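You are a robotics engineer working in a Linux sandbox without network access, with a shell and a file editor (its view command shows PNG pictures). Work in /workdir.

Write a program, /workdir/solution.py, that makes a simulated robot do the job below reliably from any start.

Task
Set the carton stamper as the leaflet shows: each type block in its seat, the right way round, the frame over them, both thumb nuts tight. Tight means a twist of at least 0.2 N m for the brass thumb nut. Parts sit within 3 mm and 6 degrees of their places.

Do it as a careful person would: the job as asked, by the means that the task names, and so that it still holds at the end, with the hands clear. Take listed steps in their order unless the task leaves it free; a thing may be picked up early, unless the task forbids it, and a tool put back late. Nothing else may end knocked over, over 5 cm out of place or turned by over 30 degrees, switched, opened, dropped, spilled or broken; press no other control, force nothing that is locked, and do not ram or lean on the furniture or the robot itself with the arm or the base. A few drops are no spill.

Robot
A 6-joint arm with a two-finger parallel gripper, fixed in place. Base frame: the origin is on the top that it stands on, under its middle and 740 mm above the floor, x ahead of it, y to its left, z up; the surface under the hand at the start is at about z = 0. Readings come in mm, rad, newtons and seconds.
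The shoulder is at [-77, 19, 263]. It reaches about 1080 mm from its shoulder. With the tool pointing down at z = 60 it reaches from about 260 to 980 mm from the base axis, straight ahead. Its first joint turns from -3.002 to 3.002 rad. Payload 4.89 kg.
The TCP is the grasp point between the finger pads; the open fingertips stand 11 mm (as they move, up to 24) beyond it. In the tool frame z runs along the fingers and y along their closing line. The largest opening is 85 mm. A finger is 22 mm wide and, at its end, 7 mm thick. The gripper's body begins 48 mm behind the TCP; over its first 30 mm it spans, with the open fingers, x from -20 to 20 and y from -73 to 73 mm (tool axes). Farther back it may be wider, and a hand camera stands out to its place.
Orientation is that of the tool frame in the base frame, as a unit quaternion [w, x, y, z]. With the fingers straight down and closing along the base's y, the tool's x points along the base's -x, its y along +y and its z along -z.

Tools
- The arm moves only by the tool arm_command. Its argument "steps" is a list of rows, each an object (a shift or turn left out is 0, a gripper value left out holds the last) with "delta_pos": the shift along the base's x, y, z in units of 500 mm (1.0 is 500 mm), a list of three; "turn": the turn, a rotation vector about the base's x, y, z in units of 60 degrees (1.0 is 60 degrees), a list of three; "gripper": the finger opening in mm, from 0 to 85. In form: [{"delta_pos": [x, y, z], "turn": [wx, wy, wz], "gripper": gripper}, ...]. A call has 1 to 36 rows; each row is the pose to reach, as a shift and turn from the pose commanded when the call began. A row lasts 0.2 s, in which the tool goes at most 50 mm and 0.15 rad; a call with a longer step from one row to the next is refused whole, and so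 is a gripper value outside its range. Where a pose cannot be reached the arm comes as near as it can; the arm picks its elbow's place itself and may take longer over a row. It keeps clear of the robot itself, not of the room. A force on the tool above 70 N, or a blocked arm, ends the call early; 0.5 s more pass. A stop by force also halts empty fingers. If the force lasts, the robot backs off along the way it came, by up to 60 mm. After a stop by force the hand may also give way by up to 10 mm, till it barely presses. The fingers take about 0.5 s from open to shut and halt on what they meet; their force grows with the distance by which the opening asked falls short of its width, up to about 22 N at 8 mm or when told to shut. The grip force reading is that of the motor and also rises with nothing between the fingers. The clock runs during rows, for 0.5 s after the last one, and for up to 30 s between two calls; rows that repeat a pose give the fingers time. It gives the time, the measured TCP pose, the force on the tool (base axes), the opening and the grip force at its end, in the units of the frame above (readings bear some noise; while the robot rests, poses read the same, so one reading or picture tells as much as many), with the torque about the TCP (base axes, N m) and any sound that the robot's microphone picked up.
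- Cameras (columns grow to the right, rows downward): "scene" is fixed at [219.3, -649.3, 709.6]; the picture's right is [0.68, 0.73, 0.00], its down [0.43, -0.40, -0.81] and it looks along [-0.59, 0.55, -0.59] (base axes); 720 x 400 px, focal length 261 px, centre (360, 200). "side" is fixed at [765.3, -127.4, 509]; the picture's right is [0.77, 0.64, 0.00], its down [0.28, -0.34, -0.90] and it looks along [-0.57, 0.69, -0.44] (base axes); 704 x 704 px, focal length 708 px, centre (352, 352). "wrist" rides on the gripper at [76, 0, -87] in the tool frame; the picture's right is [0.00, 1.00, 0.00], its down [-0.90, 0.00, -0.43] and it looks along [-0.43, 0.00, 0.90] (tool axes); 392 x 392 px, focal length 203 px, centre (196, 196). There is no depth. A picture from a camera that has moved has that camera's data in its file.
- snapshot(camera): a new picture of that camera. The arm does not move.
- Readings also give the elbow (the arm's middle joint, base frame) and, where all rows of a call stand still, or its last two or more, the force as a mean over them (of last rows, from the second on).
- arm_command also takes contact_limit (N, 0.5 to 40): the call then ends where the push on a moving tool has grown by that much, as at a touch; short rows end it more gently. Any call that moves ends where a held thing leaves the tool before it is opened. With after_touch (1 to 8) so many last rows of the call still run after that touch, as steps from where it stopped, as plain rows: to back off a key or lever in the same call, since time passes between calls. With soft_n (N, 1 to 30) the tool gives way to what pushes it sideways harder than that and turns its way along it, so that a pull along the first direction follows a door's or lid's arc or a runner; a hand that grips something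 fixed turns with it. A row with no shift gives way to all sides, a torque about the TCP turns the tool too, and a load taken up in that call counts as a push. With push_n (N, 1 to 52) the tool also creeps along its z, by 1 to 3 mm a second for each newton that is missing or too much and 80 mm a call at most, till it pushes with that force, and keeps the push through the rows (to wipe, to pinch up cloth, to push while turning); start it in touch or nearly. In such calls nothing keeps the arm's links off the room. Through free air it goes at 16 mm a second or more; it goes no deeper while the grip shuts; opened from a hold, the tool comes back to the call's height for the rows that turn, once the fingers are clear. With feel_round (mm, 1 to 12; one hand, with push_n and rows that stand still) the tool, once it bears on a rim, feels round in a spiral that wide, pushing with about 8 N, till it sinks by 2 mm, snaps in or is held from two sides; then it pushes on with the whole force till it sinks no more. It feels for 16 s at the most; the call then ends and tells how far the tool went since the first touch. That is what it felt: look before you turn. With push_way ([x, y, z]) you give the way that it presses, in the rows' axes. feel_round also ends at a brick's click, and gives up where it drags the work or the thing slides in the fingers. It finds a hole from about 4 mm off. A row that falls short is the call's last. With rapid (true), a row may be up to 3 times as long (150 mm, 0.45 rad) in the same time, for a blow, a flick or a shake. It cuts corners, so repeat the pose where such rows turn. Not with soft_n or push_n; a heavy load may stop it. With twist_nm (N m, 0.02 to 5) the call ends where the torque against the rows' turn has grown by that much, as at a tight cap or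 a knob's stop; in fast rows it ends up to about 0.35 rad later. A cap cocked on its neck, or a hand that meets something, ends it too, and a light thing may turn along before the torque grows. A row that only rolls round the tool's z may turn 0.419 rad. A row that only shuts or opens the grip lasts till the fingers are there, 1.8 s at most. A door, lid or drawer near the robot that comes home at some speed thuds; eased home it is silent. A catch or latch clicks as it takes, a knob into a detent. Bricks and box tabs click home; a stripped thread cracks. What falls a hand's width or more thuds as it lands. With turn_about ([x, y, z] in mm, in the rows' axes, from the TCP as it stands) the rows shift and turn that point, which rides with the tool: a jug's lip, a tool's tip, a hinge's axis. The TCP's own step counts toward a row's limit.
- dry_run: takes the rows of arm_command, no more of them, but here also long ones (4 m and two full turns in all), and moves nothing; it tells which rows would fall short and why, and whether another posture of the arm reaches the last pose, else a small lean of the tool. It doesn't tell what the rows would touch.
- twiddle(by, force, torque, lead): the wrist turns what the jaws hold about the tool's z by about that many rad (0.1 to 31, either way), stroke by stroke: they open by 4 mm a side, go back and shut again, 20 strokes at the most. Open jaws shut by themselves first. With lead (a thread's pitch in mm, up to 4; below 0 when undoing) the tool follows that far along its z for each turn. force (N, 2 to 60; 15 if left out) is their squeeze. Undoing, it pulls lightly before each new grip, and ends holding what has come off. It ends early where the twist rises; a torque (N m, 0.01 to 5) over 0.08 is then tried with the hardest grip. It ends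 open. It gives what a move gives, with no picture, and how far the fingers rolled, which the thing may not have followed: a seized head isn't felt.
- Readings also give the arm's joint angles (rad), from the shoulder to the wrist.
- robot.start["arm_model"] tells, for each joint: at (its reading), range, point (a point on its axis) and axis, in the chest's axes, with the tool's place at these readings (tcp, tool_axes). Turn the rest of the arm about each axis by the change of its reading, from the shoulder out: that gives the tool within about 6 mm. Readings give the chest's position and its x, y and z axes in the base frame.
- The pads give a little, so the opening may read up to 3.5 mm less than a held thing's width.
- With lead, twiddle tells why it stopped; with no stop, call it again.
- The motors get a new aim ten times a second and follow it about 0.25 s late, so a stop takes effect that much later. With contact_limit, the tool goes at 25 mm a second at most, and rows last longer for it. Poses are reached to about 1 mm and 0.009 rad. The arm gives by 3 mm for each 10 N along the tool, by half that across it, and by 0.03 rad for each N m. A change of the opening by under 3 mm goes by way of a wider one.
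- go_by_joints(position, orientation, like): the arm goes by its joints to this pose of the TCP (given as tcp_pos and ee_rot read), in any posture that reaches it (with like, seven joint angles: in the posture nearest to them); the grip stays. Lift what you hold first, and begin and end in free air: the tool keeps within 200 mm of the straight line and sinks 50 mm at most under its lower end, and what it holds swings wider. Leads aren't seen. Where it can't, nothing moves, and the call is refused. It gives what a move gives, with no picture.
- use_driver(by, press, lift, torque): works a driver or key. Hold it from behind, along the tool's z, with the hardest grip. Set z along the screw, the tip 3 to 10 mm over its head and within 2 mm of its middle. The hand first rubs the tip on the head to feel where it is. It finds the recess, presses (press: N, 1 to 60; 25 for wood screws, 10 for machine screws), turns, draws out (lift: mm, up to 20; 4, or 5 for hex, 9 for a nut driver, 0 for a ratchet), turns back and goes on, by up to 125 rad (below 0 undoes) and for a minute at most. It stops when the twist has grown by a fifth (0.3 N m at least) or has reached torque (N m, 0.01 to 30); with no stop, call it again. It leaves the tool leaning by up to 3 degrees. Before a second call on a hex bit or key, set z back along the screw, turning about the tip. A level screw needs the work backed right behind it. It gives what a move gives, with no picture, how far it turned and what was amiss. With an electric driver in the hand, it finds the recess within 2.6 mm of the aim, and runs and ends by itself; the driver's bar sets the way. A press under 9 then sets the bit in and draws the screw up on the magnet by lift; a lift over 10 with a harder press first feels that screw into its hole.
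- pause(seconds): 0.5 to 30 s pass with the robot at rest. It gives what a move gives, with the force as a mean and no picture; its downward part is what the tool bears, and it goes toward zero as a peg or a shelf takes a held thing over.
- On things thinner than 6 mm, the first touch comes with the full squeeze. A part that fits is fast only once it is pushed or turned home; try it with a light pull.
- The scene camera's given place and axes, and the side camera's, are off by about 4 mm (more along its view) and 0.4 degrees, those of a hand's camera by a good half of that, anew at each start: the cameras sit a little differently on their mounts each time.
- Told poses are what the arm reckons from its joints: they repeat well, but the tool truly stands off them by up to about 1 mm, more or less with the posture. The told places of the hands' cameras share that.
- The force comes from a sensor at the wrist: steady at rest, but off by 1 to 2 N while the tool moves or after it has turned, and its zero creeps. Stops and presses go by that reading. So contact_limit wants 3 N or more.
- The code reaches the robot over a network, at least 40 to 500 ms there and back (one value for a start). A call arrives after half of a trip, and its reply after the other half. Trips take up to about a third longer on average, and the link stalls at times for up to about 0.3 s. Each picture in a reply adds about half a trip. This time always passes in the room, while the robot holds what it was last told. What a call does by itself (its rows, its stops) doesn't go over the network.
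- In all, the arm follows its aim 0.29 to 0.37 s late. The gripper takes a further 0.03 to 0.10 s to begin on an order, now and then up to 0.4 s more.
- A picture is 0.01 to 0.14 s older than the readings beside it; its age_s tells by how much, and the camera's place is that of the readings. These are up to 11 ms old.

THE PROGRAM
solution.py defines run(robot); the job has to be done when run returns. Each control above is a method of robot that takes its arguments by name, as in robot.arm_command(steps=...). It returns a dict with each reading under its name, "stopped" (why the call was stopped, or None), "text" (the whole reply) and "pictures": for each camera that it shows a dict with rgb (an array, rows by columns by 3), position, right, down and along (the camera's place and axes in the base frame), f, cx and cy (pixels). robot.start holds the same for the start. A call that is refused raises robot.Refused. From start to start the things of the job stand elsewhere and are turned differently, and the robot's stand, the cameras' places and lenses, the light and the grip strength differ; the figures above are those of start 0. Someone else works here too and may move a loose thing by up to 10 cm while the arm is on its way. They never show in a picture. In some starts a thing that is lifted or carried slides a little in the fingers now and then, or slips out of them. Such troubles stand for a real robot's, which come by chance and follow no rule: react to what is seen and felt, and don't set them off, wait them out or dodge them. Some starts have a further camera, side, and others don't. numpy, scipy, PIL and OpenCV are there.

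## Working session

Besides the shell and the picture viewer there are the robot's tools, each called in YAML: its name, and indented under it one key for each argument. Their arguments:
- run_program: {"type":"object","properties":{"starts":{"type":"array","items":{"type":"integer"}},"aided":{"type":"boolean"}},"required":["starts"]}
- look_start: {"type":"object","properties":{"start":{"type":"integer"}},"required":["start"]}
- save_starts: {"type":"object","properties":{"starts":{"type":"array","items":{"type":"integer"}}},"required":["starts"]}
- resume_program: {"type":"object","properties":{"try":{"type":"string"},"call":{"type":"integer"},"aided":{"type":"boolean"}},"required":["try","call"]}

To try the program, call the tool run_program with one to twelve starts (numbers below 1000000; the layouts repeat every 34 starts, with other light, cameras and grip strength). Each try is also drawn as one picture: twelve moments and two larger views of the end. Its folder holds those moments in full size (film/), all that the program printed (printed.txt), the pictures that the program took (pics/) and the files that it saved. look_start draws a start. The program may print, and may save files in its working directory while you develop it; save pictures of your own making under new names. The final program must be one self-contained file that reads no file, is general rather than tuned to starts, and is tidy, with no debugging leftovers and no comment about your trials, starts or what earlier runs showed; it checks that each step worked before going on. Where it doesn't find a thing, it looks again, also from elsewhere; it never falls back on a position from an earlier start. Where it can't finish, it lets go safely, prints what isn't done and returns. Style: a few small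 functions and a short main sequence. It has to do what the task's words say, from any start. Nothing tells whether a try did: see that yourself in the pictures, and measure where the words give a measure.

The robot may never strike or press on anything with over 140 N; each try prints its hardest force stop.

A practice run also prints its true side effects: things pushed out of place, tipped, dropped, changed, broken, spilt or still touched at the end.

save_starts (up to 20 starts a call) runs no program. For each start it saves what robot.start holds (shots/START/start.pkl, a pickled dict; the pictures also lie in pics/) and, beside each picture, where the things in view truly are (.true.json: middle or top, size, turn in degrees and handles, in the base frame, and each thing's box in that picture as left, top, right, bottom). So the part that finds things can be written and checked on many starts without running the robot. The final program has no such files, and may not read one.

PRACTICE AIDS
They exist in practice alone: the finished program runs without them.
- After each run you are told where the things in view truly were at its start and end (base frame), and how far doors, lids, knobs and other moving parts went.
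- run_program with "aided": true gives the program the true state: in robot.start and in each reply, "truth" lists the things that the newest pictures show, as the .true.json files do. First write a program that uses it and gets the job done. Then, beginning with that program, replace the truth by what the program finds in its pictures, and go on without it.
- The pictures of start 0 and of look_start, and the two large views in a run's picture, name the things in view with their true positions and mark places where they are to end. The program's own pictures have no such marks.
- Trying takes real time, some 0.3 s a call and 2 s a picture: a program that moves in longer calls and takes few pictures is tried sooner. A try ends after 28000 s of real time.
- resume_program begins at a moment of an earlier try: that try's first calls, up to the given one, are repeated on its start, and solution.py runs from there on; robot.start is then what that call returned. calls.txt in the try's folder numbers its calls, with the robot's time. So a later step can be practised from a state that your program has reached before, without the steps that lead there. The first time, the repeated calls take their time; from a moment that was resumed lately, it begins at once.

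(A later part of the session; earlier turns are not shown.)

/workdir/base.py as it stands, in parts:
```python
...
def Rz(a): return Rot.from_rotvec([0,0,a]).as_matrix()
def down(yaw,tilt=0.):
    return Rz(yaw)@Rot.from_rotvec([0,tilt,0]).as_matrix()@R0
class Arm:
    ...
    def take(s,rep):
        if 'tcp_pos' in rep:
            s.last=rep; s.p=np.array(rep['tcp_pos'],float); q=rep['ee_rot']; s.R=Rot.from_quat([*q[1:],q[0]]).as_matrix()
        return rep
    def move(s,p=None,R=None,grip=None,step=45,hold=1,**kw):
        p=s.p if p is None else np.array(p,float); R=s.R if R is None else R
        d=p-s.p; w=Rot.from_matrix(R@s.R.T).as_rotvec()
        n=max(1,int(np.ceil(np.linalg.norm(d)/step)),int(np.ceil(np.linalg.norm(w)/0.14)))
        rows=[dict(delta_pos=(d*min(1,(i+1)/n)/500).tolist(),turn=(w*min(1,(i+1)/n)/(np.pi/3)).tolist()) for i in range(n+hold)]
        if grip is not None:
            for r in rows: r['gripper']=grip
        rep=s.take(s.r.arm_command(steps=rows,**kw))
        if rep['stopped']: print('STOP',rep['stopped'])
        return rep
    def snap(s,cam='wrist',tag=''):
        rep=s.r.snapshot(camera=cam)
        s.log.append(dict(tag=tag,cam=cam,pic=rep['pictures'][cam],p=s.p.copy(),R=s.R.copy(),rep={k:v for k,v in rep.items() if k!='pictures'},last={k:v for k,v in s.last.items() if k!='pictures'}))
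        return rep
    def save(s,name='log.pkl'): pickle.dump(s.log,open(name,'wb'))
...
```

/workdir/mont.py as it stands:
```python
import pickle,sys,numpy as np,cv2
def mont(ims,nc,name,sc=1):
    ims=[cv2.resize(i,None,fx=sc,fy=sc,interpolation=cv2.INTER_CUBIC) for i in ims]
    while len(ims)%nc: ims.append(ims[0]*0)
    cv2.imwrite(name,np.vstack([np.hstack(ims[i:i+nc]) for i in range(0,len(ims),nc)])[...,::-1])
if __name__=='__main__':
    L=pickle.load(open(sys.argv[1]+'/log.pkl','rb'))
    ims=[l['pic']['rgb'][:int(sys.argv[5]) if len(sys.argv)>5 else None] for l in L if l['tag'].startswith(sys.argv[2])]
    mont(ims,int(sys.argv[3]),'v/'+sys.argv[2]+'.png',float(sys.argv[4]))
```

run_program:
  starts: [0]
  aided: true

```text
start 0: the program ran to its end; ended at 122 s after 83 calls; force stops 0; side effects: none; picture: runs/004_start0/film.png
truly, at the start (base frame, mm): steel stamp plate middle [235.0, 474.0, 19.0], turned 162.0 degrees; arrows block middle [124.0, 736.0, 21.0], turned 90.0 degrees; letter t block middle [256.0, 664.0, 21.0], turned 90.0 degrees; letter o block middle [198.0, 614.0, 21.0], turned 3.0 degrees; letter l block middle [190.0, 760.0, 21.0], turned 90.0 degrees; figure five block middle [445.0, 610.0, 16.0], turned 66.0 degrees; figure three block middle [190.0, 712.0, 21.0], turned 90.0 degrees; figure seven block middle [422.0, 713.0, 16.0], turned -7.0 degrees; figure two block middle [124.0, 616.0, 21.0], turned 90.0 degrees; figure four block middle [256.0, 712.0, 21.0], turned 90.0 degrees; silver clamping frame middle [164.0, 211.0, 27.0], turned 89.0 degrees; brass thumb nut middle [306.0, 205.0, 8.0], turned -60.0 degrees; brass thumb nut middle [351.0, 342.0, 7.0], turned 53.0 degrees; carton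 stamper leaflet middle [-59.0, 476.0, 133.0], turned 91.0 degrees; figure one block middle [190.0, 664.0, 21.0], turned 90.0 degrees
truly, at the end (base frame, mm): steel stamp plate middle [235.0, 474.0, 19.0], turned 162.0 degrees; arrows block middle [124.0, 736.0, 21.0], turned 90.0 degrees; letter t block middle [256.0, 664.0, 21.0], turned 90.0 degrees; letter o block middle [199.0, 614.0, 21.0], turned 3.0 degrees; letter l block middle [190.0, 760.0, 21.0], turned 90.0 degrees; figure five block middle [445.0, 610.0, 16.0], turned 66.0 degrees; figure three block middle [190.0, 712.0, 21.0], turned 90.0 degrees; figure seven block middle [422.0, 713.0, 16.0], turned -7.0 degrees; figure two block middle [124.0, 616.0, 21.0], turned 90.0 degrees; figure four block middle [256.0, 712.0, 21.0], turned 90.0 degrees; silver clamping frame middle [164.0, 211.0, 27.0], turned 89.0 degrees; brass thumb nut middle [306.0, 205.0, 8.0], turned -60.0 degrees; brass thumb nut middle [351.0, 342.0, 7.0], turned 54.0 degrees; wooden parts board middle [202.0, 210.0, 9.0], turned 89.0 degrees; carton stamper leaflet middle [-59.0, 476.0, 133.0], turned 91.0 degrees; figure one block middle [190.0, 664.0, 21.0], turned 90.0 degrees
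1.932, 2.618, 1.571, 0.712]
elbow: [258.8, 181.1, 592.0]
joints allow a turn about the tool's z of: [2.269, -3.665]
chest position: [0.1, 0.1, 263.0]
chest axes: [[1.0, 0.0, 0.0], [0.0, 1.0, 0.0], [0.0, 0.0, 1.0]]
stopped in row 17: the force on the tool changed by as much as was asked; the commanded pose now lies on the row's line, as far along as the tool got
    [400.5, 470.6, 10.8] [0.0, -0.2, 0.2]
STOP stopped in row 11: the force on the tool changed by as much as was asked; the commanded pose now lies on the row's line, as far along as the tool got
60 [400.3, 470.0, 19.0] [-0.3, 0.3, 0.4] 60.5 0.1
    [400.3, 470.0, 19.0] [-0.1, 0.0, 0.2]
STOP stopped in row 10: the force on the tool changed by as much as was asked; the commanded pose now lies on the row's line, as far along as the tool got
44 [399.4, 470.7, 22.0] [0.1, -0.1, 1.0] 43.9 0.1
    [399.4, 470.7, 22.0] [0.2, 0.2, 0.9]
STOP stopped in row 8: the force on the tool changed by as much as was asked; the commanded pose now lies on the row's line, as far along as the tool got
36 [400.4, 470.1, 23.0] [0.1, 0.3, 1.3] 36.0 0.0
    [400.3, 470.1, 23.0] [-0.3, -0.2, 0.9]
STOP stopped in row 8: the force on the tool changed by as much as was asked; the commanded pose now lies on the row's line, as far along as the tool got
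28 [400.5, 470.2, 23.8] [0.3, -0.3, 0.7] 28.4 0.0
    [400.5, 470.2, 23.8] [0.4, 0.0, 0.4]
STOP stopped in row 7: the force on the tool changed by as much as was asked; the commanded pose now lies on the row's line, as far along as the tool got
15 [400.2, 470.1, 24.3] [-0.2, 0.3, 0.5] 15.1 0.0
    [400.2, 470.1, 24.3] [0.2, 0.4, 0.3]
STOP stopped in row 8: the force on the tool changed by as much as was asked; the commanded pose now lies on the row's line, as far along as the tool got
0 [399.4, 470.1, 23.8] [-0.4, 0.4, 1.0] 0.0 16.6
    [399.4, 470.1, 23.8] [-0.2, 0.6, 0.8]
27.2 22.4 [-0.2, 0.9, 1.2]
STOP stopped in row 2: the force on the tool changed by as much as was asked; the commanded pose now lies on the row's line, as far along as the tool got
25.6 21.8 [0.2, 0.2, 0.2]
0 [0.415, -0.229, 0.0, 2.777, 2.546, 1.573, 0.417] [210.0, 212.2, 110.2] [0.0, 0.0, 1.0, -0.001]
90 [0.682, -0.162, 0.0, 2.733, 2.567, 1.574, -0.887] [164.1, 256.1, 110.2] [-0.002, -0.706, 0.708, -0.002]
-90 [0.616, -0.23, 0.0, 2.777, 2.545, 1.569, -0.34] [163.7, 238.1, 110.0] [-0.002, -0.46, 0.888, 0.001]
170 [0.616, -0.229, 0.0, 2.777, 2.545, 1.569, -0.349] [163.7, 238.2, 109.9] [-0.001, -0.465, 0.885, 0.0]
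```

```bash
cd /workdir; python3 -c "
import pickle
from mont import mont
L=pickle.load(open('runs/004_start0/log.pkl','rb'))
mont([l['pic']['rgb'][30:400,170:540] for l in L if l['tag']=='blk'],3,'v/blk.png',1.3)
mont([l['pic']['rgb'][130:330,96:296] for l in L if l['tag']=='w'],3,'v/w.png',2.2)
for l in L[-3:]: print(l['last']['text'])
"; python3 mont.py runs/004_start0 frame 2 1.8 270
```

```text
time_s: 119.2
tcp_pos: [164.1, 256.1, 110.2]
ee_rot: [-0.002, -0.706, 0.708, -0.002]
contact_force: [0.8, 2.3, -2.4]
ft_torque: [-0.41, 0.11, 0.05]
grip_width: 85.1
finger_force: 0.1
joint angles: [0.682, -0.162, 0.0, 2.733, 2.567, 1.574, -0.887]
elbow: [2.0, -38.0, 683.1]
joints allow a turn about the tool's z of: [3.84, -2.094]
chest position: [0.1, 0.1, 263.0]
chest axes: [[1.0, 0.0, 0.0], [0.0, 1.0, 0.0], [0.0, 0.0, 1.0]]
time_s: 121.0
tcp_pos: [163.7, 238.1, 110.0]
ee_rot: [-0.002, -0.46, 0.888, 0.001]
contact_force: [0.4, 2.0, -1.7]
ft_torque: [-0.34, 0.09, 0.02]
grip_width: 85.1
finger_force: 0.0
joint angles: [0.616, -0.23, 0.0, 2.777, 2.545, 1.569, -0.34]
elbow: [-23.0, -50.0, 677.0]
out of reach, approached as far as the arm can: row 5 (row 5: the arm would meet the robot's body; short by 2.0 mm and 0.07 rad)
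joints allow a turn about the tool's z of: [3.316, -2.618]
chest position: [0.1, 0.1, 263.0]
chest axes: [[1.0, 0.0, 0.0], [0.0, 1.0, 0.0], [0.0, 0.0, 1.0]]
time_s: 122.0
tcp_pos: [163.7, 238.2, 109.9]
ee_rot: [-0.001, -0.465, 0.885, 0.0]
contact_force: [0.6, 2.4, -1.7]
ft_torque: [-0.41, 0.11, 0.03]
grip_width: 85.1
finger_force: 0.2
joint angles: [0.616, -0.229, 0.0, 2.777, 2.545, 1.569, -0.349]
elbow: [-23.0, -50.0, 677.0]
out of reach, approached as far as the arm can: row 1 (row 1: the arm would meet the robot's body; short by 2.0 mm and 0.122 rad)
joints allow a turn about the tool's z of: [0.0, -2.618]
chest position: [0.1, 0.1, 263.0]
chest axes: [[1.0, 0.0, 0.0], [0.0, 1.0, 0.0], [0.0, 0.0, 1.0]]
```

View /workdir/v/blk.png

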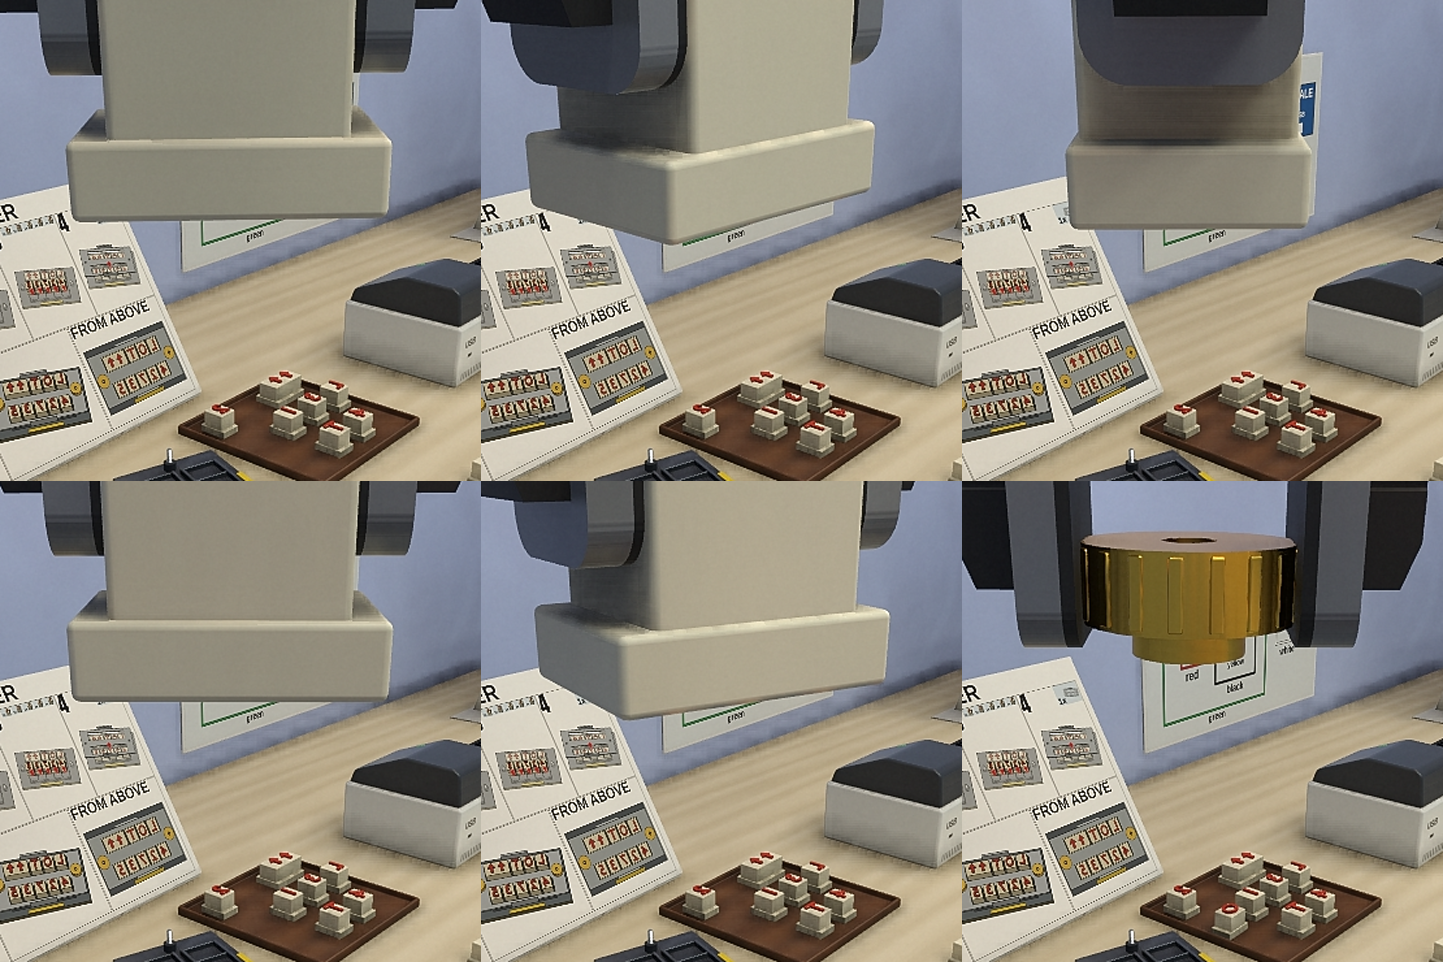

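View /workdir/v/w.png

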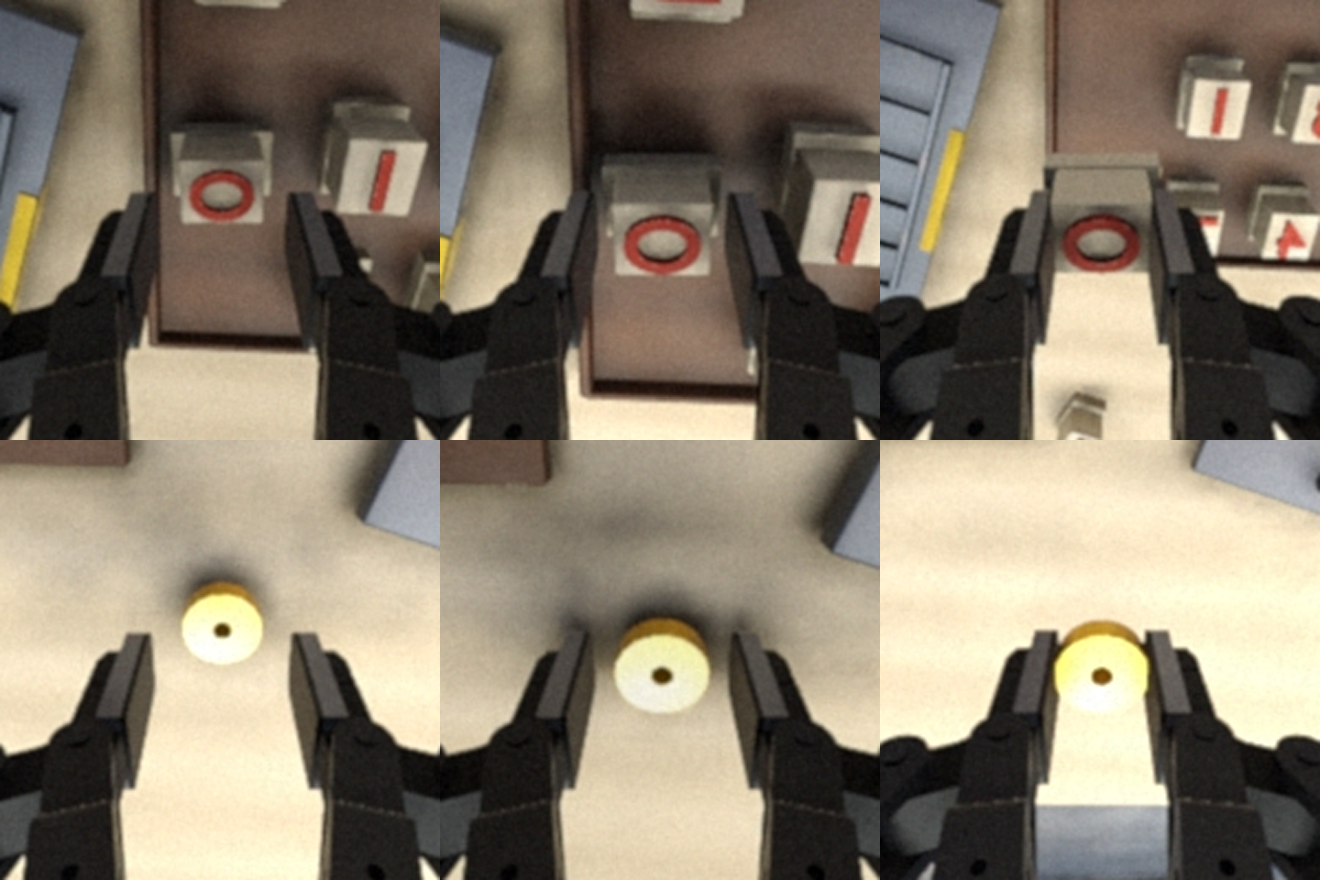

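View /workdir/v/frame.png

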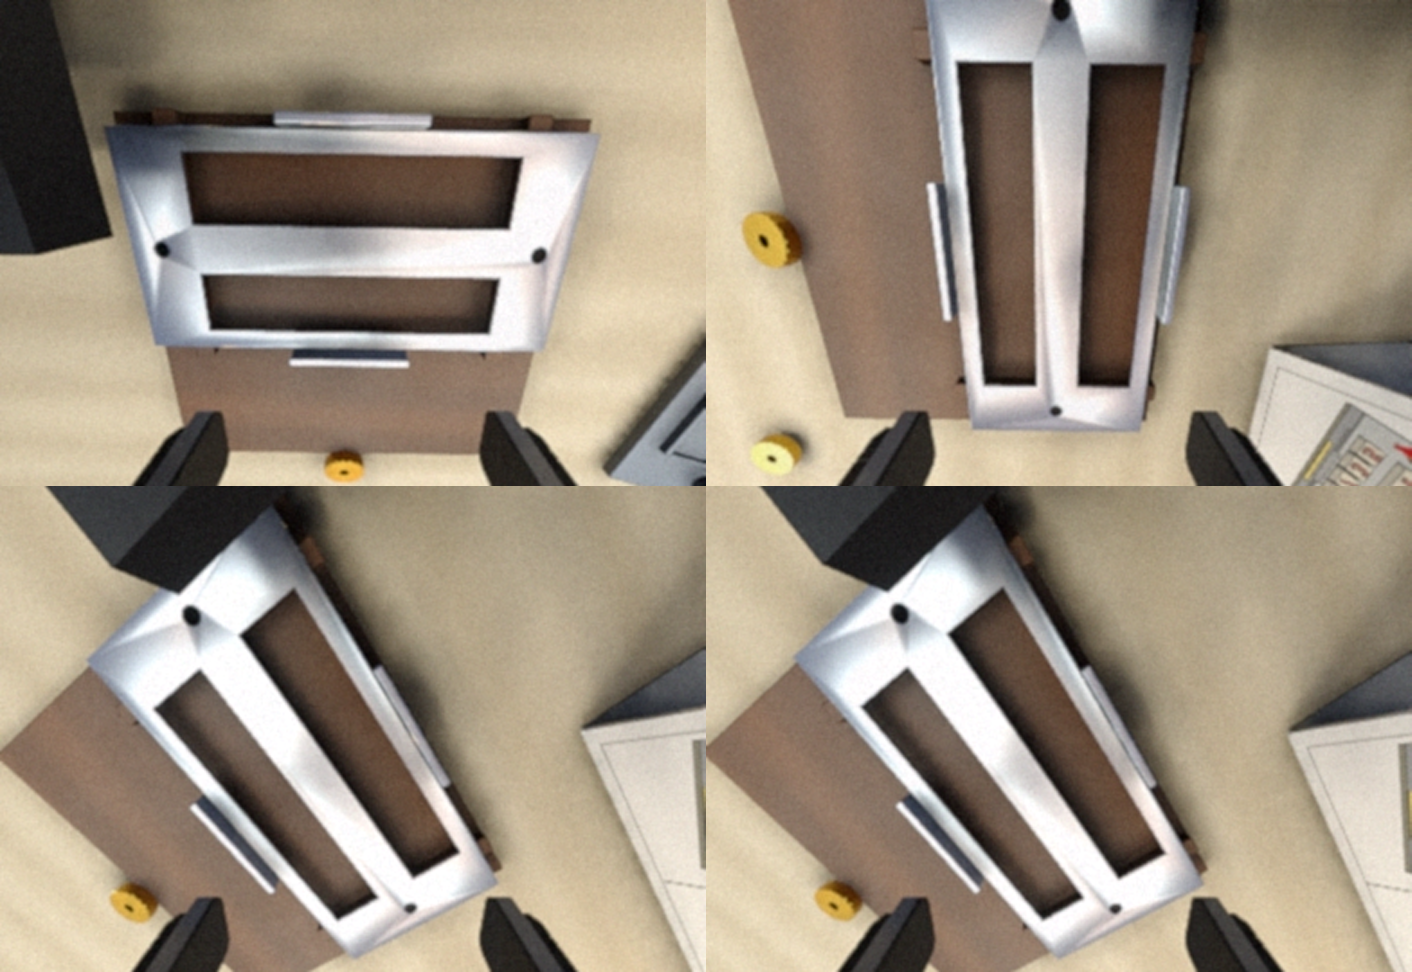

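```bash
cd /workdir; cat base.py > solution.py; cat >> solution.py <<'E'
def run(robot):
    a=Arm(robot)
    sc=robot.start['pictures']['side']
    P=lambda x,y,z: np.array([235,474,0])+Rz(162*D)@np.array([x,y,z])
    a.move([235,474,350],grip=5)
    def touch(p,name,yaw):
        a.move([p[0],p[1],75],down(yaw*D)); a.move([p[0],p[1],p[2]+24.3+5])
        r=a.move([p[0],p[1],p[2]+24.3-8],step=.6,contact_limit=3); print(name,round(a.p[2]-24.3,1),r['contact_force'])
        a.move([p[0],p[1],75])
    touch(P(-43.5,26,10),'floor',72); touch(P(0,0,15),'wall',72); touch(P(88,0,37),'stud',72);touch(P(88,40,10),'top',72)
    for yaw,z,tilt,off in ((72,80,0,55),(-18,110,0,45),(162,110,0,45),(200,110,0,45),(72,60,-30,0),(72,90,20,70),(-18,70,-30,30),(-100,90,0,50)):
        if abs(yaw-200)<1 or True:
            cur=np.degrees(np.arctan2(-a.R[1,0],-a.R[0,0])); 
        R=down(yaw*D,tilt*D)
        r=a.move(np.array([235,474,z])-down(yaw*D)[:,0]*off,R,grip=85); a.snap(tag='plate')
    a.move([300,400,100],down(0))
    for d in ([.3,0,0],[.3,0,0],[.3,0,0],[-.3,0,0],[-.3,0,0],[0,0,0],[0,.5,0],[0,-.5,0],[0,0,-10],[0,0,-10],[0,0,-10],[0,0,10],[2,0,0],[-2,0,0]):
        p=a.p.copy(); r=a.move(a.p+d); print(d,np.round(a.p-p,1),r['ee_rot'])
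    F=lambda x,y,z: np.array([164,211,0])+Rz(89*D)@np.array([x,y,z])
    a.move(F(0,-52,100),down(89*D),grip=16); a.snap(tag='fr')
    a.move(F(0,-52,65)); a.snap(tag='fr')
    r=a.move(F(0,-52,40),step=1,contact_limit=3); print('frame top',a.p[2]-24.3)
    a.move(a.p+[0,0,1]); r=a.take(robot.pause(seconds=1)); print(r['contact_force'],r['ft_torque'])
    r=a.move(grip=0,hold=0); print(r['grip_width'],r['finger_force'],r['contact_force']); a.snap(tag='fr')
    a.move(a.p+[0,0,50],step=10);  r=a.take(robot.pause(seconds=1)); print(r['contact_force'],r['ft_torque'],r['grip_width']); a.snap(tag='fr')
    c=sc['position']+sc['along']*220+np.array([0,0,105])
    a.move([400,200,300]); 
    for y in (130,40):
        r=a.move(c,down(y*D)); a.snap('side','s'); print(r['grip_width'])
    a.snap(tag='fr')
    a.save()
E
```

```text
(no output)
```

run_program:
  starts: [0]
  aided: true

```text
start 0: the program crashed; ended at 76 s after 53 calls; force stops 0; side effects: none; picture: runs/005_start0/film.png
truly, at the start (base frame, mm): steel stamp plate middle [235.0, 474.0, 19.0], turned 162.0 degrees; arrows block middle [124.0, 736.0, 21.0], turned 90.0 degrees; letter t block middle [256.0, 664.0, 21.0], turned 90.0 degrees; letter o block middle [198.0, 614.0, 21.0], turned 3.0 degrees; letter l block middle [190.0, 760.0, 21.0], turned 90.0 degrees; figure five block middle [445.0, 610.0, 16.0], turned 66.0 degrees; figure three block middle [190.0, 712.0, 21.0], turned 90.0 degrees; figure seven block middle [422.0, 713.0, 16.0], turned -7.0 degrees; figure two block middle [124.0, 616.0, 21.0], turned 90.0 degrees; figure four block middle [256.0, 712.0, 21.0], turned 90.0 degrees; silver clamping frame middle [164.0, 211.0, 27.0], turned 89.0 degrees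; brass thumb nut middle [306.0, 205.0, 8.0], turned -60.0 degrees; brass thumb nut middle [351.0, 342.0, 7.0], turned 53.0 degrees; carton stamper leaflet middle [-59.0, 476.0, 133.0], turned 91.0 degrees; figure one block middle [190.0, 664.0, 21.0], turned 90.0 degrees
truly, at the end (base frame, mm): steel stamp plate middle [235.0, 474.0, 19.0], turned 162.0 degrees; arrows block middle [124.0, 736.0, 21.0], turned 90.0 degrees; letter t block middle [256.0, 664.0, 21.0], turned 90.0 degrees; letter o block middle [198.0, 614.0, 21.0], turned 3.0 degrees; letter l block middle [190.0, 760.0, 21.0], turned 90.0 degrees; figure five block middle [445.0, 610.0, 16.0], turned 66.0 degrees; figure three block middle [190.0, 712.0, 21.0], turned 90.0 degrees; figure seven block middle [422.0, 713.0, 16.0], turned -7.0 degrees; figure two block middle [124.0, 616.0, 21.0], turned 90.0 degrees; figure four block middle [256.0, 712.0, 21.0], turned 90.0 degrees; silver clamping frame middle [164.0, 211.0, 27.0], turned 89.0 degrees; brass thumb nut middle [306.0, 205.0, 8.0], turned -60.0 degrees; brass thumb nut middle [351.0, 342.0, 7.0], turned 53.0 degrees; wooden parts board middle [202.0, 210.0, 9.0], turned 89.0 degrees; carton stamper leaflet middle [-59.0, 476.0, 133.0], turned 91.0 degrees
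STOP stopped in row 11: the force on the tool changed by as much as was asked; the commanded pose now lies on the row's line, as far along as the tool got
floor 11.8 [-0.3, -0.2, 0.1]
STOP stopped in row 4: the force on the tool changed by as much as was asked; the commanded pose now lies on the row's line, as far along as the tool got
wall 18.8 [0.6, 0.1, 0.5]
STOP stopped in row 12: the force on the tool changed by as much as was asked; the commanded pose now lies on the row's line, as far along as the tool got
stud 37.0 [-0.2, 0.8, 0.8]
STOP stopped in row 8: the force on the tool changed by as much as was asked; the commanded pose now lies on the row's line, as far along as the tool got
top 11.9 [0.4, -0.3, 0.1]
[0.3, 0, 0] [0.6 0.8 0.2] [-0.005, 0.0, 1.0, 0.001]
[0.3, 0, 0] [ 0.4 -0.7 -0.2] [-0.005, 0.0, 1.0, 0.002]
[0.3, 0, 0] [ 0.   0.  -0.1] [-0.005, 0.0, 1.0, 0.001]
[-0.3, 0, 0] [0. 0. 0.] [-0.005, 0.0, 1.0, 0.001]
[-0.3, 0, 0] [0. 0. 0.] [-0.005, 0.0, 1.0, 0.001]
[0, 0, 0] [0. 0. 0.] [-0.005, 0.0, 1.0, 0.001]
[0, 0.5, 0] [-0.5  0.6 -0.1] [-0.005, 0.0, 1.0, 0.001]
[0, -0.5, 0] [ 0.  -0.1  0. ] [-0.005, 0.0, 1.0, 0.001]
[0, 0, -10] [  0.    0.  -10.2] [-0.005, 0.0, 1.0, 0.001]
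[0, 0, -10] [-0.1 -0.1 -9.1] [-0.005, 0.0, 1.0, 0.001]
[0, 0, -10] [  0.2   0.2 -10.4] [-0.005, 0.0, 1.0, 0.001]
[0, 0, 10] [-0.1 -0.1  9.7] [-0.005, 0.0, 1.0, 0.001]
[2, 0, 0] [ 2.3 -0.6 -0.2] [-0.005, 0.0, 1.0, 0.001]
[-2, 0, 0] [-1.6 -0.1  0.1] [-0.005, 0.0, 1.0, 0.001]
Traceback (most recent call last):
  File "solution.py", line 52, in run
    r=a.move(F(0,-52,40),step=1,contact_limit=3); print('frame top',a.p[2]-24.3)
  File "solution.py", line 21, in move
    rep=s.take(s.r.arm_command(steps=rows,**kw))
               ~~~~~~~~~~~~~~~^^^^^^^^^^^^^^^^^
Refused: the rows must be a list of 1 to 36 entries
```

```bash
cd /workdir; grep -v STOP runs/005_start0/printed.txt | head -12; python3 mont.py runs/005_start0 fr 3 1.3 330; python3 mont.py runs/005_start0 s 2 1 300
```

```text
floor 11.8 [-0.3, -0.2, 0.1]
wall 18.8 [0.6, 0.1, 0.5]
stud 37.0 [-0.2, 0.8, 0.8]
top 11.9 [0.4, -0.3, 0.1]
[0.3, 0, 0] [0.6 0.8 0.2] [-0.005, 0.0, 1.0, 0.001]
[0.3, 0, 0] [ 0.4 -0.7 -0.2] [-0.005, 0.0, 1.0, 0.002]
[0.3, 0, 0] [ 0.   0.  -0.1] [-0.005, 0.0, 1.0, 0.001]
[-0.3, 0, 0] [0. 0. 0.] [-0.005, 0.0, 1.0, 0.001]
[-0.3, 0, 0] [0. 0. 0.] [-0.005, 0.0, 1.0, 0.001]
[0, 0, 0] [0. 0. 0.] [-0.005, 0.0, 1.0, 0.001]
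[0, 0.5, 0] [-0.5  0.6 -0.1] [-0.005, 0.0, 1.0, 0.001]
[0, -0.5, 0] [ 0.  -0.1  0. ] [-0.005, 0.0, 1.0, 0.001]Traceback (most recent call last):
  File "/workdir/mont.py", line 7, in <module>
    L=pickle.load(open(sys.argv[1]+'/log.pkl','rb'))
                  ~~~~^^^^^^^^^^^^^^^^^^^^^^^^^^^^^
FileNotFoundError: [Errno 2] No such file or directory: 'runs/005_start0/log.pkl'
Traceback (most recent call last):
  File "/workdir/mont.py", line 7, in <module>
    L=pickle.load(open(sys.argv[1]+'/log.pkl','rb'))
                  ~~~~^^^^^^^^^^^^^^^^^^^^^^^^^^^^^
FileNotFoundError: [Errno 2] No such file or directory: 'runs/005_start0/log.pkl'
```

View /workdir/v/s.png

```text
The path /workdir/v/s.png does not exist. Please provide a valid path.
```

View /workdir/v/fr.png

```text
The path /workdir/v/fr.png does not exist. Please provide a valid path.
```

```bash
cd /workdir; sed -i 's|        rows=\[dict(delta_pos|        n=min(n,36-hold)\n        rows=[dict(delta_pos|' base.py; cat base.py > solution.py; cat >> solution.py <<'E'
def run(robot):
    a=Arm(robot)
    try: go(a,robot)
    finally: a.save()
def go(a,robot):
    sc=robot.start['pictures']['side']
    a.move([235,474,350])
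    for yaw,z,tilt,off in ((-100,90,0,50),(-18,110,0,45),(-18,70,-30,30),(72,80,0,55),(72,60,-30,0),(72,90,20,70),(162,110,0,45),(210,110,0,45),(100,200,0,0)):
        R=down(yaw*D,tilt*D)
        r=a.move(np.array([235,474,z])-down(yaw*D)[:,0]*off,R,grip=85); a.snap(tag='plate')
    a.move([300,400,100],down(0))
    rng=np.random.default_rng(0)
    for k in range(6):
        T=np.array([300,400,100])+rng.normal(size=3)*[40,40,5]; R=down(rng.normal()*.5)
        out=[]
        for i in range(6):
            a.move(T,R,hold=1 if i==0 else 0); out.append(f'{np.round(a.p-T,1)}{np.round(Rot.from_matrix(a.R@R.T).as_rotvec()*1000).astype(int)}')
        print(' '.join(out))
    F=lambda x,y,z: np.array([164,211,0])+Rz(89*D)@np.array([x,y,z])
    a.move(F(0,-52,100),down(89*D),grip=16); a.snap(tag='fr')
    a.move(F(0,-52,65)); a.snap(tag='fr')
    r=a.move(F(0,-52,40),step=1,contact_limit=3); print('frame top',a.p[2]-24.3)
    a.move(a.p+[0,0,1]); r=a.take(robot.pause(seconds=1)); print(r['contact_force'],r['ft_torque'])
    r=a.move(grip=0,hold=0); print(r['grip_width'],r['finger_force'],r['contact_force']); a.snap(tag='fr')
    a.move(a.p+[0,0,50],step=10);  r=a.take(robot.pause(seconds=1)); print(r['contact_force'],r['ft_torque'],r['grip_width']); a.snap(tag='fr')
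    c=sc['position']+sc['along']*220+np.array([0,0,105])
    a.move([400,200,300]); 
    for y in (130,40):
        r=a.move(c,down(y*D)); a.snap('side','s'); print(r['grip_width'])
    a.snap(tag='fr')
E
```

```text
(no output)
```

run_program:
  starts: [0]
  aided: true

```text
start 0: the program ran to its end; ended at 90 s after 74 calls; force stops 0; side effects: none; picture: runs/006_start0/film.png
truly, at the start (base frame, mm): steel stamp plate middle [235.0, 474.0, 19.0], turned 162.0 degrees; arrows block middle [124.0, 736.0, 21.0], turned 90.0 degrees; letter t block middle [256.0, 664.0, 21.0], turned 90.0 degrees; letter o block middle [198.0, 614.0, 21.0], turned 3.0 degrees; letter l block middle [190.0, 760.0, 21.0], turned 90.0 degrees; figure five block middle [445.0, 610.0, 16.0], turned 66.0 degrees; figure three block middle [190.0, 712.0, 21.0], turned 90.0 degrees; figure seven block middle [422.0, 713.0, 16.0], turned -7.0 degrees; figure two block middle [124.0, 616.0, 21.0], turned 90.0 degrees; figure four block middle [256.0, 712.0, 21.0], turned 90.0 degrees; silver clamping frame middle [164.0, 211.0, 27.0], turned 89.0 degrees; brass thumb nut middle [306.0, 205.0, 8.0], turned -60.0 degrees; brass thumb nut middle [351.0, 342.0, 7.0], turned 53.0 degrees; carton stamper leaflet middle [-59.0, 476.0, 133.0], turned 91.0 degrees; figure one block middle [190.0, 664.0, 21.0], turned 90.0 degrees
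truly, at the end (base frame, mm): steel stamp plate middle [235.0, 474.0, 19.0], turned 162.0 degrees; arrows block middle [124.0, 736.0, 21.0], turned 90.0 degrees; letter t block middle [256.0, 664.0, 21.0], turned 90.0 degrees; letter o block middle [198.0, 614.0, 21.0], turned 3.0 degrees; letter l block middle [190.0, 760.0, 21.0], turned 90.0 degrees; figure five block middle [445.0, 610.0, 16.0], turned 66.0 degrees; figure three block middle [190.0, 712.0, 21.0], turned 90.0 degrees; figure seven block middle [422.0, 713.0, 16.0], turned -7.0 degrees; figure two block middle [124.0, 616.0, 21.0], turned 90.0 degrees; figure four block middle [256.0, 712.0, 21.0], turned 90.0 degrees; silver clamping frame middle [164.0, 211.0, 27.0], turned 89.0 degrees; brass thumb nut middle [306.0, 205.0, 8.0], turned -60.0 degrees; brass thumb nut middle [351.0, 342.0, 7.0], turned 53.0 degrees
[-0.5 -0.2  0.1][2 2 0] [0.2 0.7 0.1][2 2 0] [ 0.3 -0.8 -0. ][-4 -4  0] [-0.5 -0.  -0.1][2 2 0] [ 0.2  1.  -0. ][2 2 0] [ 0.4 -0.5 -0. ][-4 -6  0]
[-0.6  0.1 -0.2][ 0 -2  3] [ 0.2 -0.7 -0.3][-5  5  3] [0.  0.8 0.9][ 0 -2  3] [ 0.1 -0.5 -0.3][ 0 -2 -5] [-0.6  0.  -0.2][7 6 3] [ 1.   0.1 -0.2][ 0 -2  3]
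[-0.6  0.   0.3][-4 -2 -5] [0.1 0.7 0.1][2 6 1] [ 0.3 -0.7  0.1][2 4 1] [-0.6  0.2 -0.1][-6 -2  1] [0.8 0.3 0. ][ 6 -2 -7] [ 0.2 -0.3  0.1][-8 -2  3]
[-0.2  0.3  0.3][ 4  1 -2] [-0.6 -0.3  0.1][ 4  1 -2] [ 0.5 -0.5 -1. ][-1 -6 -2] [-0.3  0.4 -0.1][-8  1  8] [-0.1  0.4  1. ][ 6 -1 -2] [ 0.4 -0.2 -0.4][ 4 -1 -2]
[-0.3 -0.2 -0.2][-4  1  3] [ 0.1  0.3 -0.3][ 1 -4  3] [ 0.5 -0.4  0.5][-2  1 -6] [-0.3  0.3 -0.5][-2 -1  5] [ 0.2 -0.1  0.5][-2 -1 -4] [-0.3  0.2  0. ][3 5 3]
[-0.2  0.3 -0.3][-6 -5  0] [-0.2  0.2 -0.2][2 2 2] [ 0.6 -0.6  0.7][ 2  2 -5] [-0.2 -0.1 -0.4][ 8 -3  2] [-0.2  0.  -0.4][-6 -5  2] [-0.5  0.1  0.8][ 2  2 -5]
frame top 73.8
[0.5, -0.1, -0.7] [0.02, 0.06, 0.0]
0.0 15.9 [0.5, -0.3, -0.8]
[0.2, 0.0, -0.7] [0.0, 0.04, -0.02] 0.0
0.0
0.0
```

```bash
cd /workdir; python3 mont.py runs/006_start0 fr 3 1.3 330; python3 mont.py runs/006_start0 s 2 1 300
```

```text
(no output)
```

View /workdir/v/s.png

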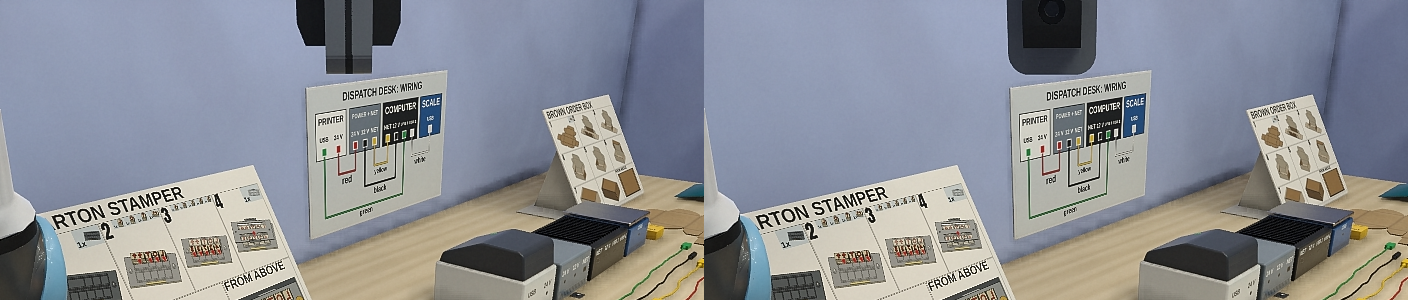

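View /workdir/v/fr.png

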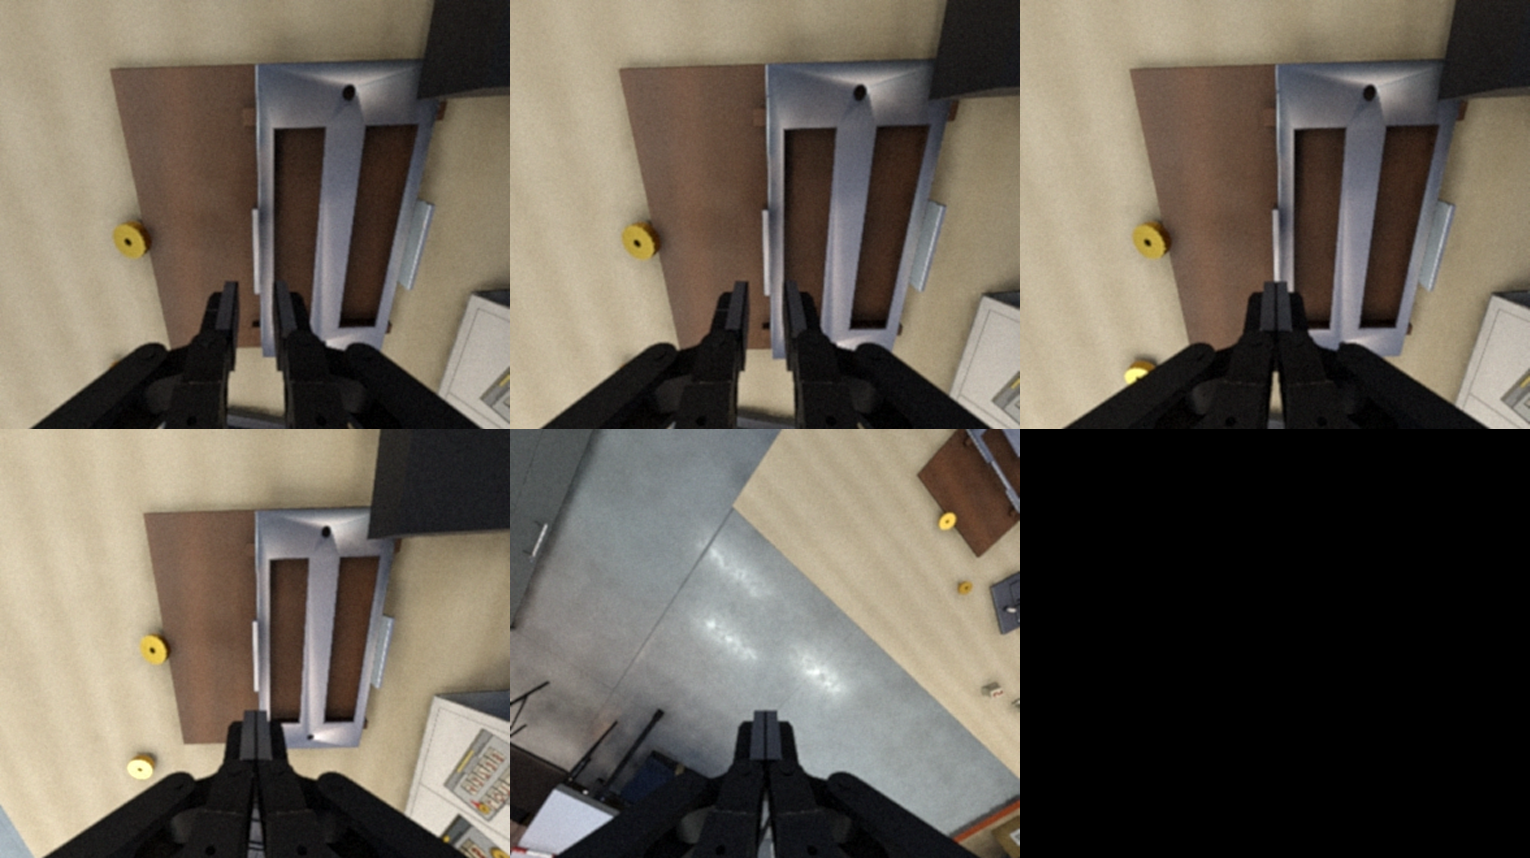

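```bash
cd /workdir; python3 -c "
import pickle
L=pickle.load(open('runs/006_start0/log.pkl','rb'))
print([l for l in L if l['tag']=='fr'][1]['last'])
"; cat base.py > solution.py; cat >> solution.py <<'E'
def run(robot):
    a=Arm(robot)
    try: go(a,robot)
    finally: a.save()
def dry(a,poses):
    return a.r.dry_run(steps=[dict(delta_pos=((np.array(p)-a.p)/500).tolist(),turn=(Rot.from_matrix(R@a.R.T).as_rotvec()/(np.pi/3)).tolist()) for p,R in poses])
def go(a,robot):
    sc=robot.start['pictures']['side']
    a.move([235,474,350])
    a.move([300,350,150],down(-90*D),grip=16)
    print(dry(a,[([216,210,150],down(-90*D)),([216,210,46],down(-90*D))]))
    print(dry(a,[([116,210,150],down(-90*D)),([116,210,46],down(-90*D))]))
    ok=dry(a,[([300,350,140],down(-90*D))])['text']
    for yaw,tilt in ((-90,0),(-90,15),(-90,30),(89,0),(89,30),(0,0),(-180,0)):
        print(yaw,tilt)
        for y in (100,150,190,210,230):
            print('  ',y,''.join('.' if dry(a,[([x,y,46],down(yaw*D,tilt*D))])['text'][:25]==ok[:25] else 'X' for x in range(180,320,20)))
    F=lambda x,y,z: np.array([164,211,0])+Rz(89*D)@np.array([x,y,z])
    a.move(F(0,-52,100),down(-91*D),grip=16); a.snap(tag='fr')
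    a.move(F(0,-52,65)); a.snap(tag='fr')
    r=a.move(F(0,-52,40),step=1,contact_limit=3); print('frame top',a.p[2]-24.3)
    a.move(a.p+[0,0,1]); r=a.take(robot.pause(seconds=1)); print(r['contact_force'],r['ft_torque'])
    r=a.move(grip=0,hold=0); print(r['grip_width'],r['finger_force'],r['contact_force']); a.snap(tag='fr')
    a.move(a.p+[0,0,50],step=10);  r=a.take(robot.pause(seconds=1)); print(r['contact_force'],r['ft_torque'],r['grip_width']); a.snap(tag='fr')
    c=sc['position']+sc['along']*220+np.array([0,0,105])
    a.move([400,200,300],down(0)); 
    for y in (-50,40):
        r=a.move(c,down(y*D)); a.snap('side','s'); print(r['grip_width'])
    a.snap(tag='fr')
E
```

```text
{'stopped': None, 'text': "time_s: 72.4\ntcp_pos: [217.6, 213.8, 98.1]\nee_rot: [-0.001, -0.692, 0.722, -0.001]\ncontact_force: [0.5, 3.6, -0.9]\nft_torque: [-0.6, 0.08, 0.05]\ngrip_width: 16.4\nfinger_force: 0.1\njoint angles: [0.41, -0.136, 0.0, 2.779, 2.641, 1.573, -1.119]\nelbow: [4.1, -16.9, 684.2]\nout of reach, approached as far as the arm can: row 1 (row 1: the arm would meet the robot's body; short by 34.0 mm and 0.0 rad)\njoints allow a turn about the tool's z of: [4.014, -1.92]\nchest position: [0.1, 0.1, 263.0]\nchest axes: [[1.0, 0.0, 0.0], [0.0, 1.0, 0.0], [0.0, 0.0, 1.0]]", 'time_s': 72.4, 'tcp_pos': [217.6, 213.8, 98.1], 'ee_rot': [-0.001, -0.692, 0.722, -0.001], 'contact_force': [0.5, 3.6, -0.9], 'ft_torque': [-0.6, 0.08, 0.05], 'grip_width': 16.4, 'finger_force': 0.1, 'joint angles': [0.41, -0.136, 0.0, 2.779, 2.641, 1.573, -1.119], 'elbow': [4.1, -16.9, 684.2], 'out of reach, approached as far as the arm can': "row 1 (row 1: the arm would meet the robot's body; short by 34.0 mm and 0.0 rad)", "joints allow a turn about the tool's z of": [4.014, -1.92], 'chest position':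 [0.1, 0.1, 263.0], 'chest axes': [[1.0, 0.0, 0.0], [0.0, 1.0, 0.0], [0.0, 0.0, 1.0]], 'truth': [{'name': 'steel stamp plate', 'centre': [235.0, 474.0, 19.0], 'size': [210.0, 124.0, 37.0], 'yaw': 162.0, 'tilt': 0, 'foot_top_z': [0.0, 37.0]}, {'name': 'arrows block', 'centre': [124.0, 736.0, 21.0], 'size': [55.0, 36.0, 31.0], 'yaw': 90.0, 'tilt': 0, 'foot_top_z': [5.0, 36.0]}, {'name': 'letter t block', 'centre': [256.0, 664.0, 21.0], 'size': [26.0, 36.0, 31.0], 'yaw': 90.0, 'tilt': 0, 'foot_top_z': [5.0, 36.0]}, {'name': 'letter o block', 'centre': [198.0, 614.0, 21.0], 'size': [26.0, 36.0, 31.0], 'yaw': 3.0, 'tilt': 0, 'foot_top_z': [5.0, 36.0]}, {'name': 'letter l block', 'centre': [190.0, 760.0, 21.0], 'size': [26.0, 36.0, 31.0], 'yaw': 90.0, 'tilt': 0, 'foot_top_z': [5.0, 36.0]}, {'name': 'figure five block', 'centre': [445.0, 610.0, 16.0], 'size': [26.0, 36.0, 31.0], 'yaw': 66.0, 'tilt': 0, 'foot_top_z': [0.0, 31.0]}, {'name': 'figure three block', 'centre': [190.0, 712.0, 21.0], 'size': [26.0, 36.0, 31.0], 'yaw': 90.0, 'tilt': 0, 'foot_top_z': [5.0, 36.0]}, {'name': 'figure seven block', 'centre': [422.0, 713.0, 16.0], 'size': [26.0, 36.0, 31.0], 'yaw': -7.0, 'tilt': 0, 'foot_top_z': [0.0, 31.0]}, {'name': 'figure two block', 'centre': [124.0, 616.0, 21.0], 'size': [26.0, 36.0, 31.0], 'yaw': 90.0, 'tilt': 0, 'foot_top_z': [5.0, 36.0]}, {'name': 'figure four block', 'centre': [256.0, 712.0, 21.0], 'size': [26.0, 36.0, 31.0], 'yaw': 90.0, 'tilt': 0, 'foot_top_z': [5.0, 36.0]}, {'name': 'silver clamping frame', 'centre': [164.0, 211.0, 27.0], 'size': [206.0, 108.0, 17.0], 'yaw': 89.0, 'tilt': 0, 'foot_top_z': [18.0, 35.0]}, {'name': 'brass thumb nut', 'centre': [306.0, 205.0, 8.0], 'size': [26.0, 26.0, 13.0], 'yaw': -60.0, 'tilt': 16, 'foot_top_z': [-3.0, 19.0]}, {'name':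 'brass thumb nut', 'centre': [351.0, 342.0, 7.0], 'size': [26.0, 26.0, 13.0], 'yaw': 53.0, 'tilt': 0, 'foot_top_z': [0.0, 13.0]}, {'name': 'wooden parts board', 'centre': [202.0, 210.0, 9.0], 'size': [212.0, 190.0, 18.0], 'yaw': 89.0, 'tilt': 0, 'foot_top_z': [0.0, 18.0]}, {'name': 'carton stamper leaflet', 'centre': [-59.0, 476.0, 133.0], 'size': [420.0, 193.0, 265.0], 'yaw': 91.0, 'tilt': 0, 'foot_top_z': [0.0, 265.0]}]}
```

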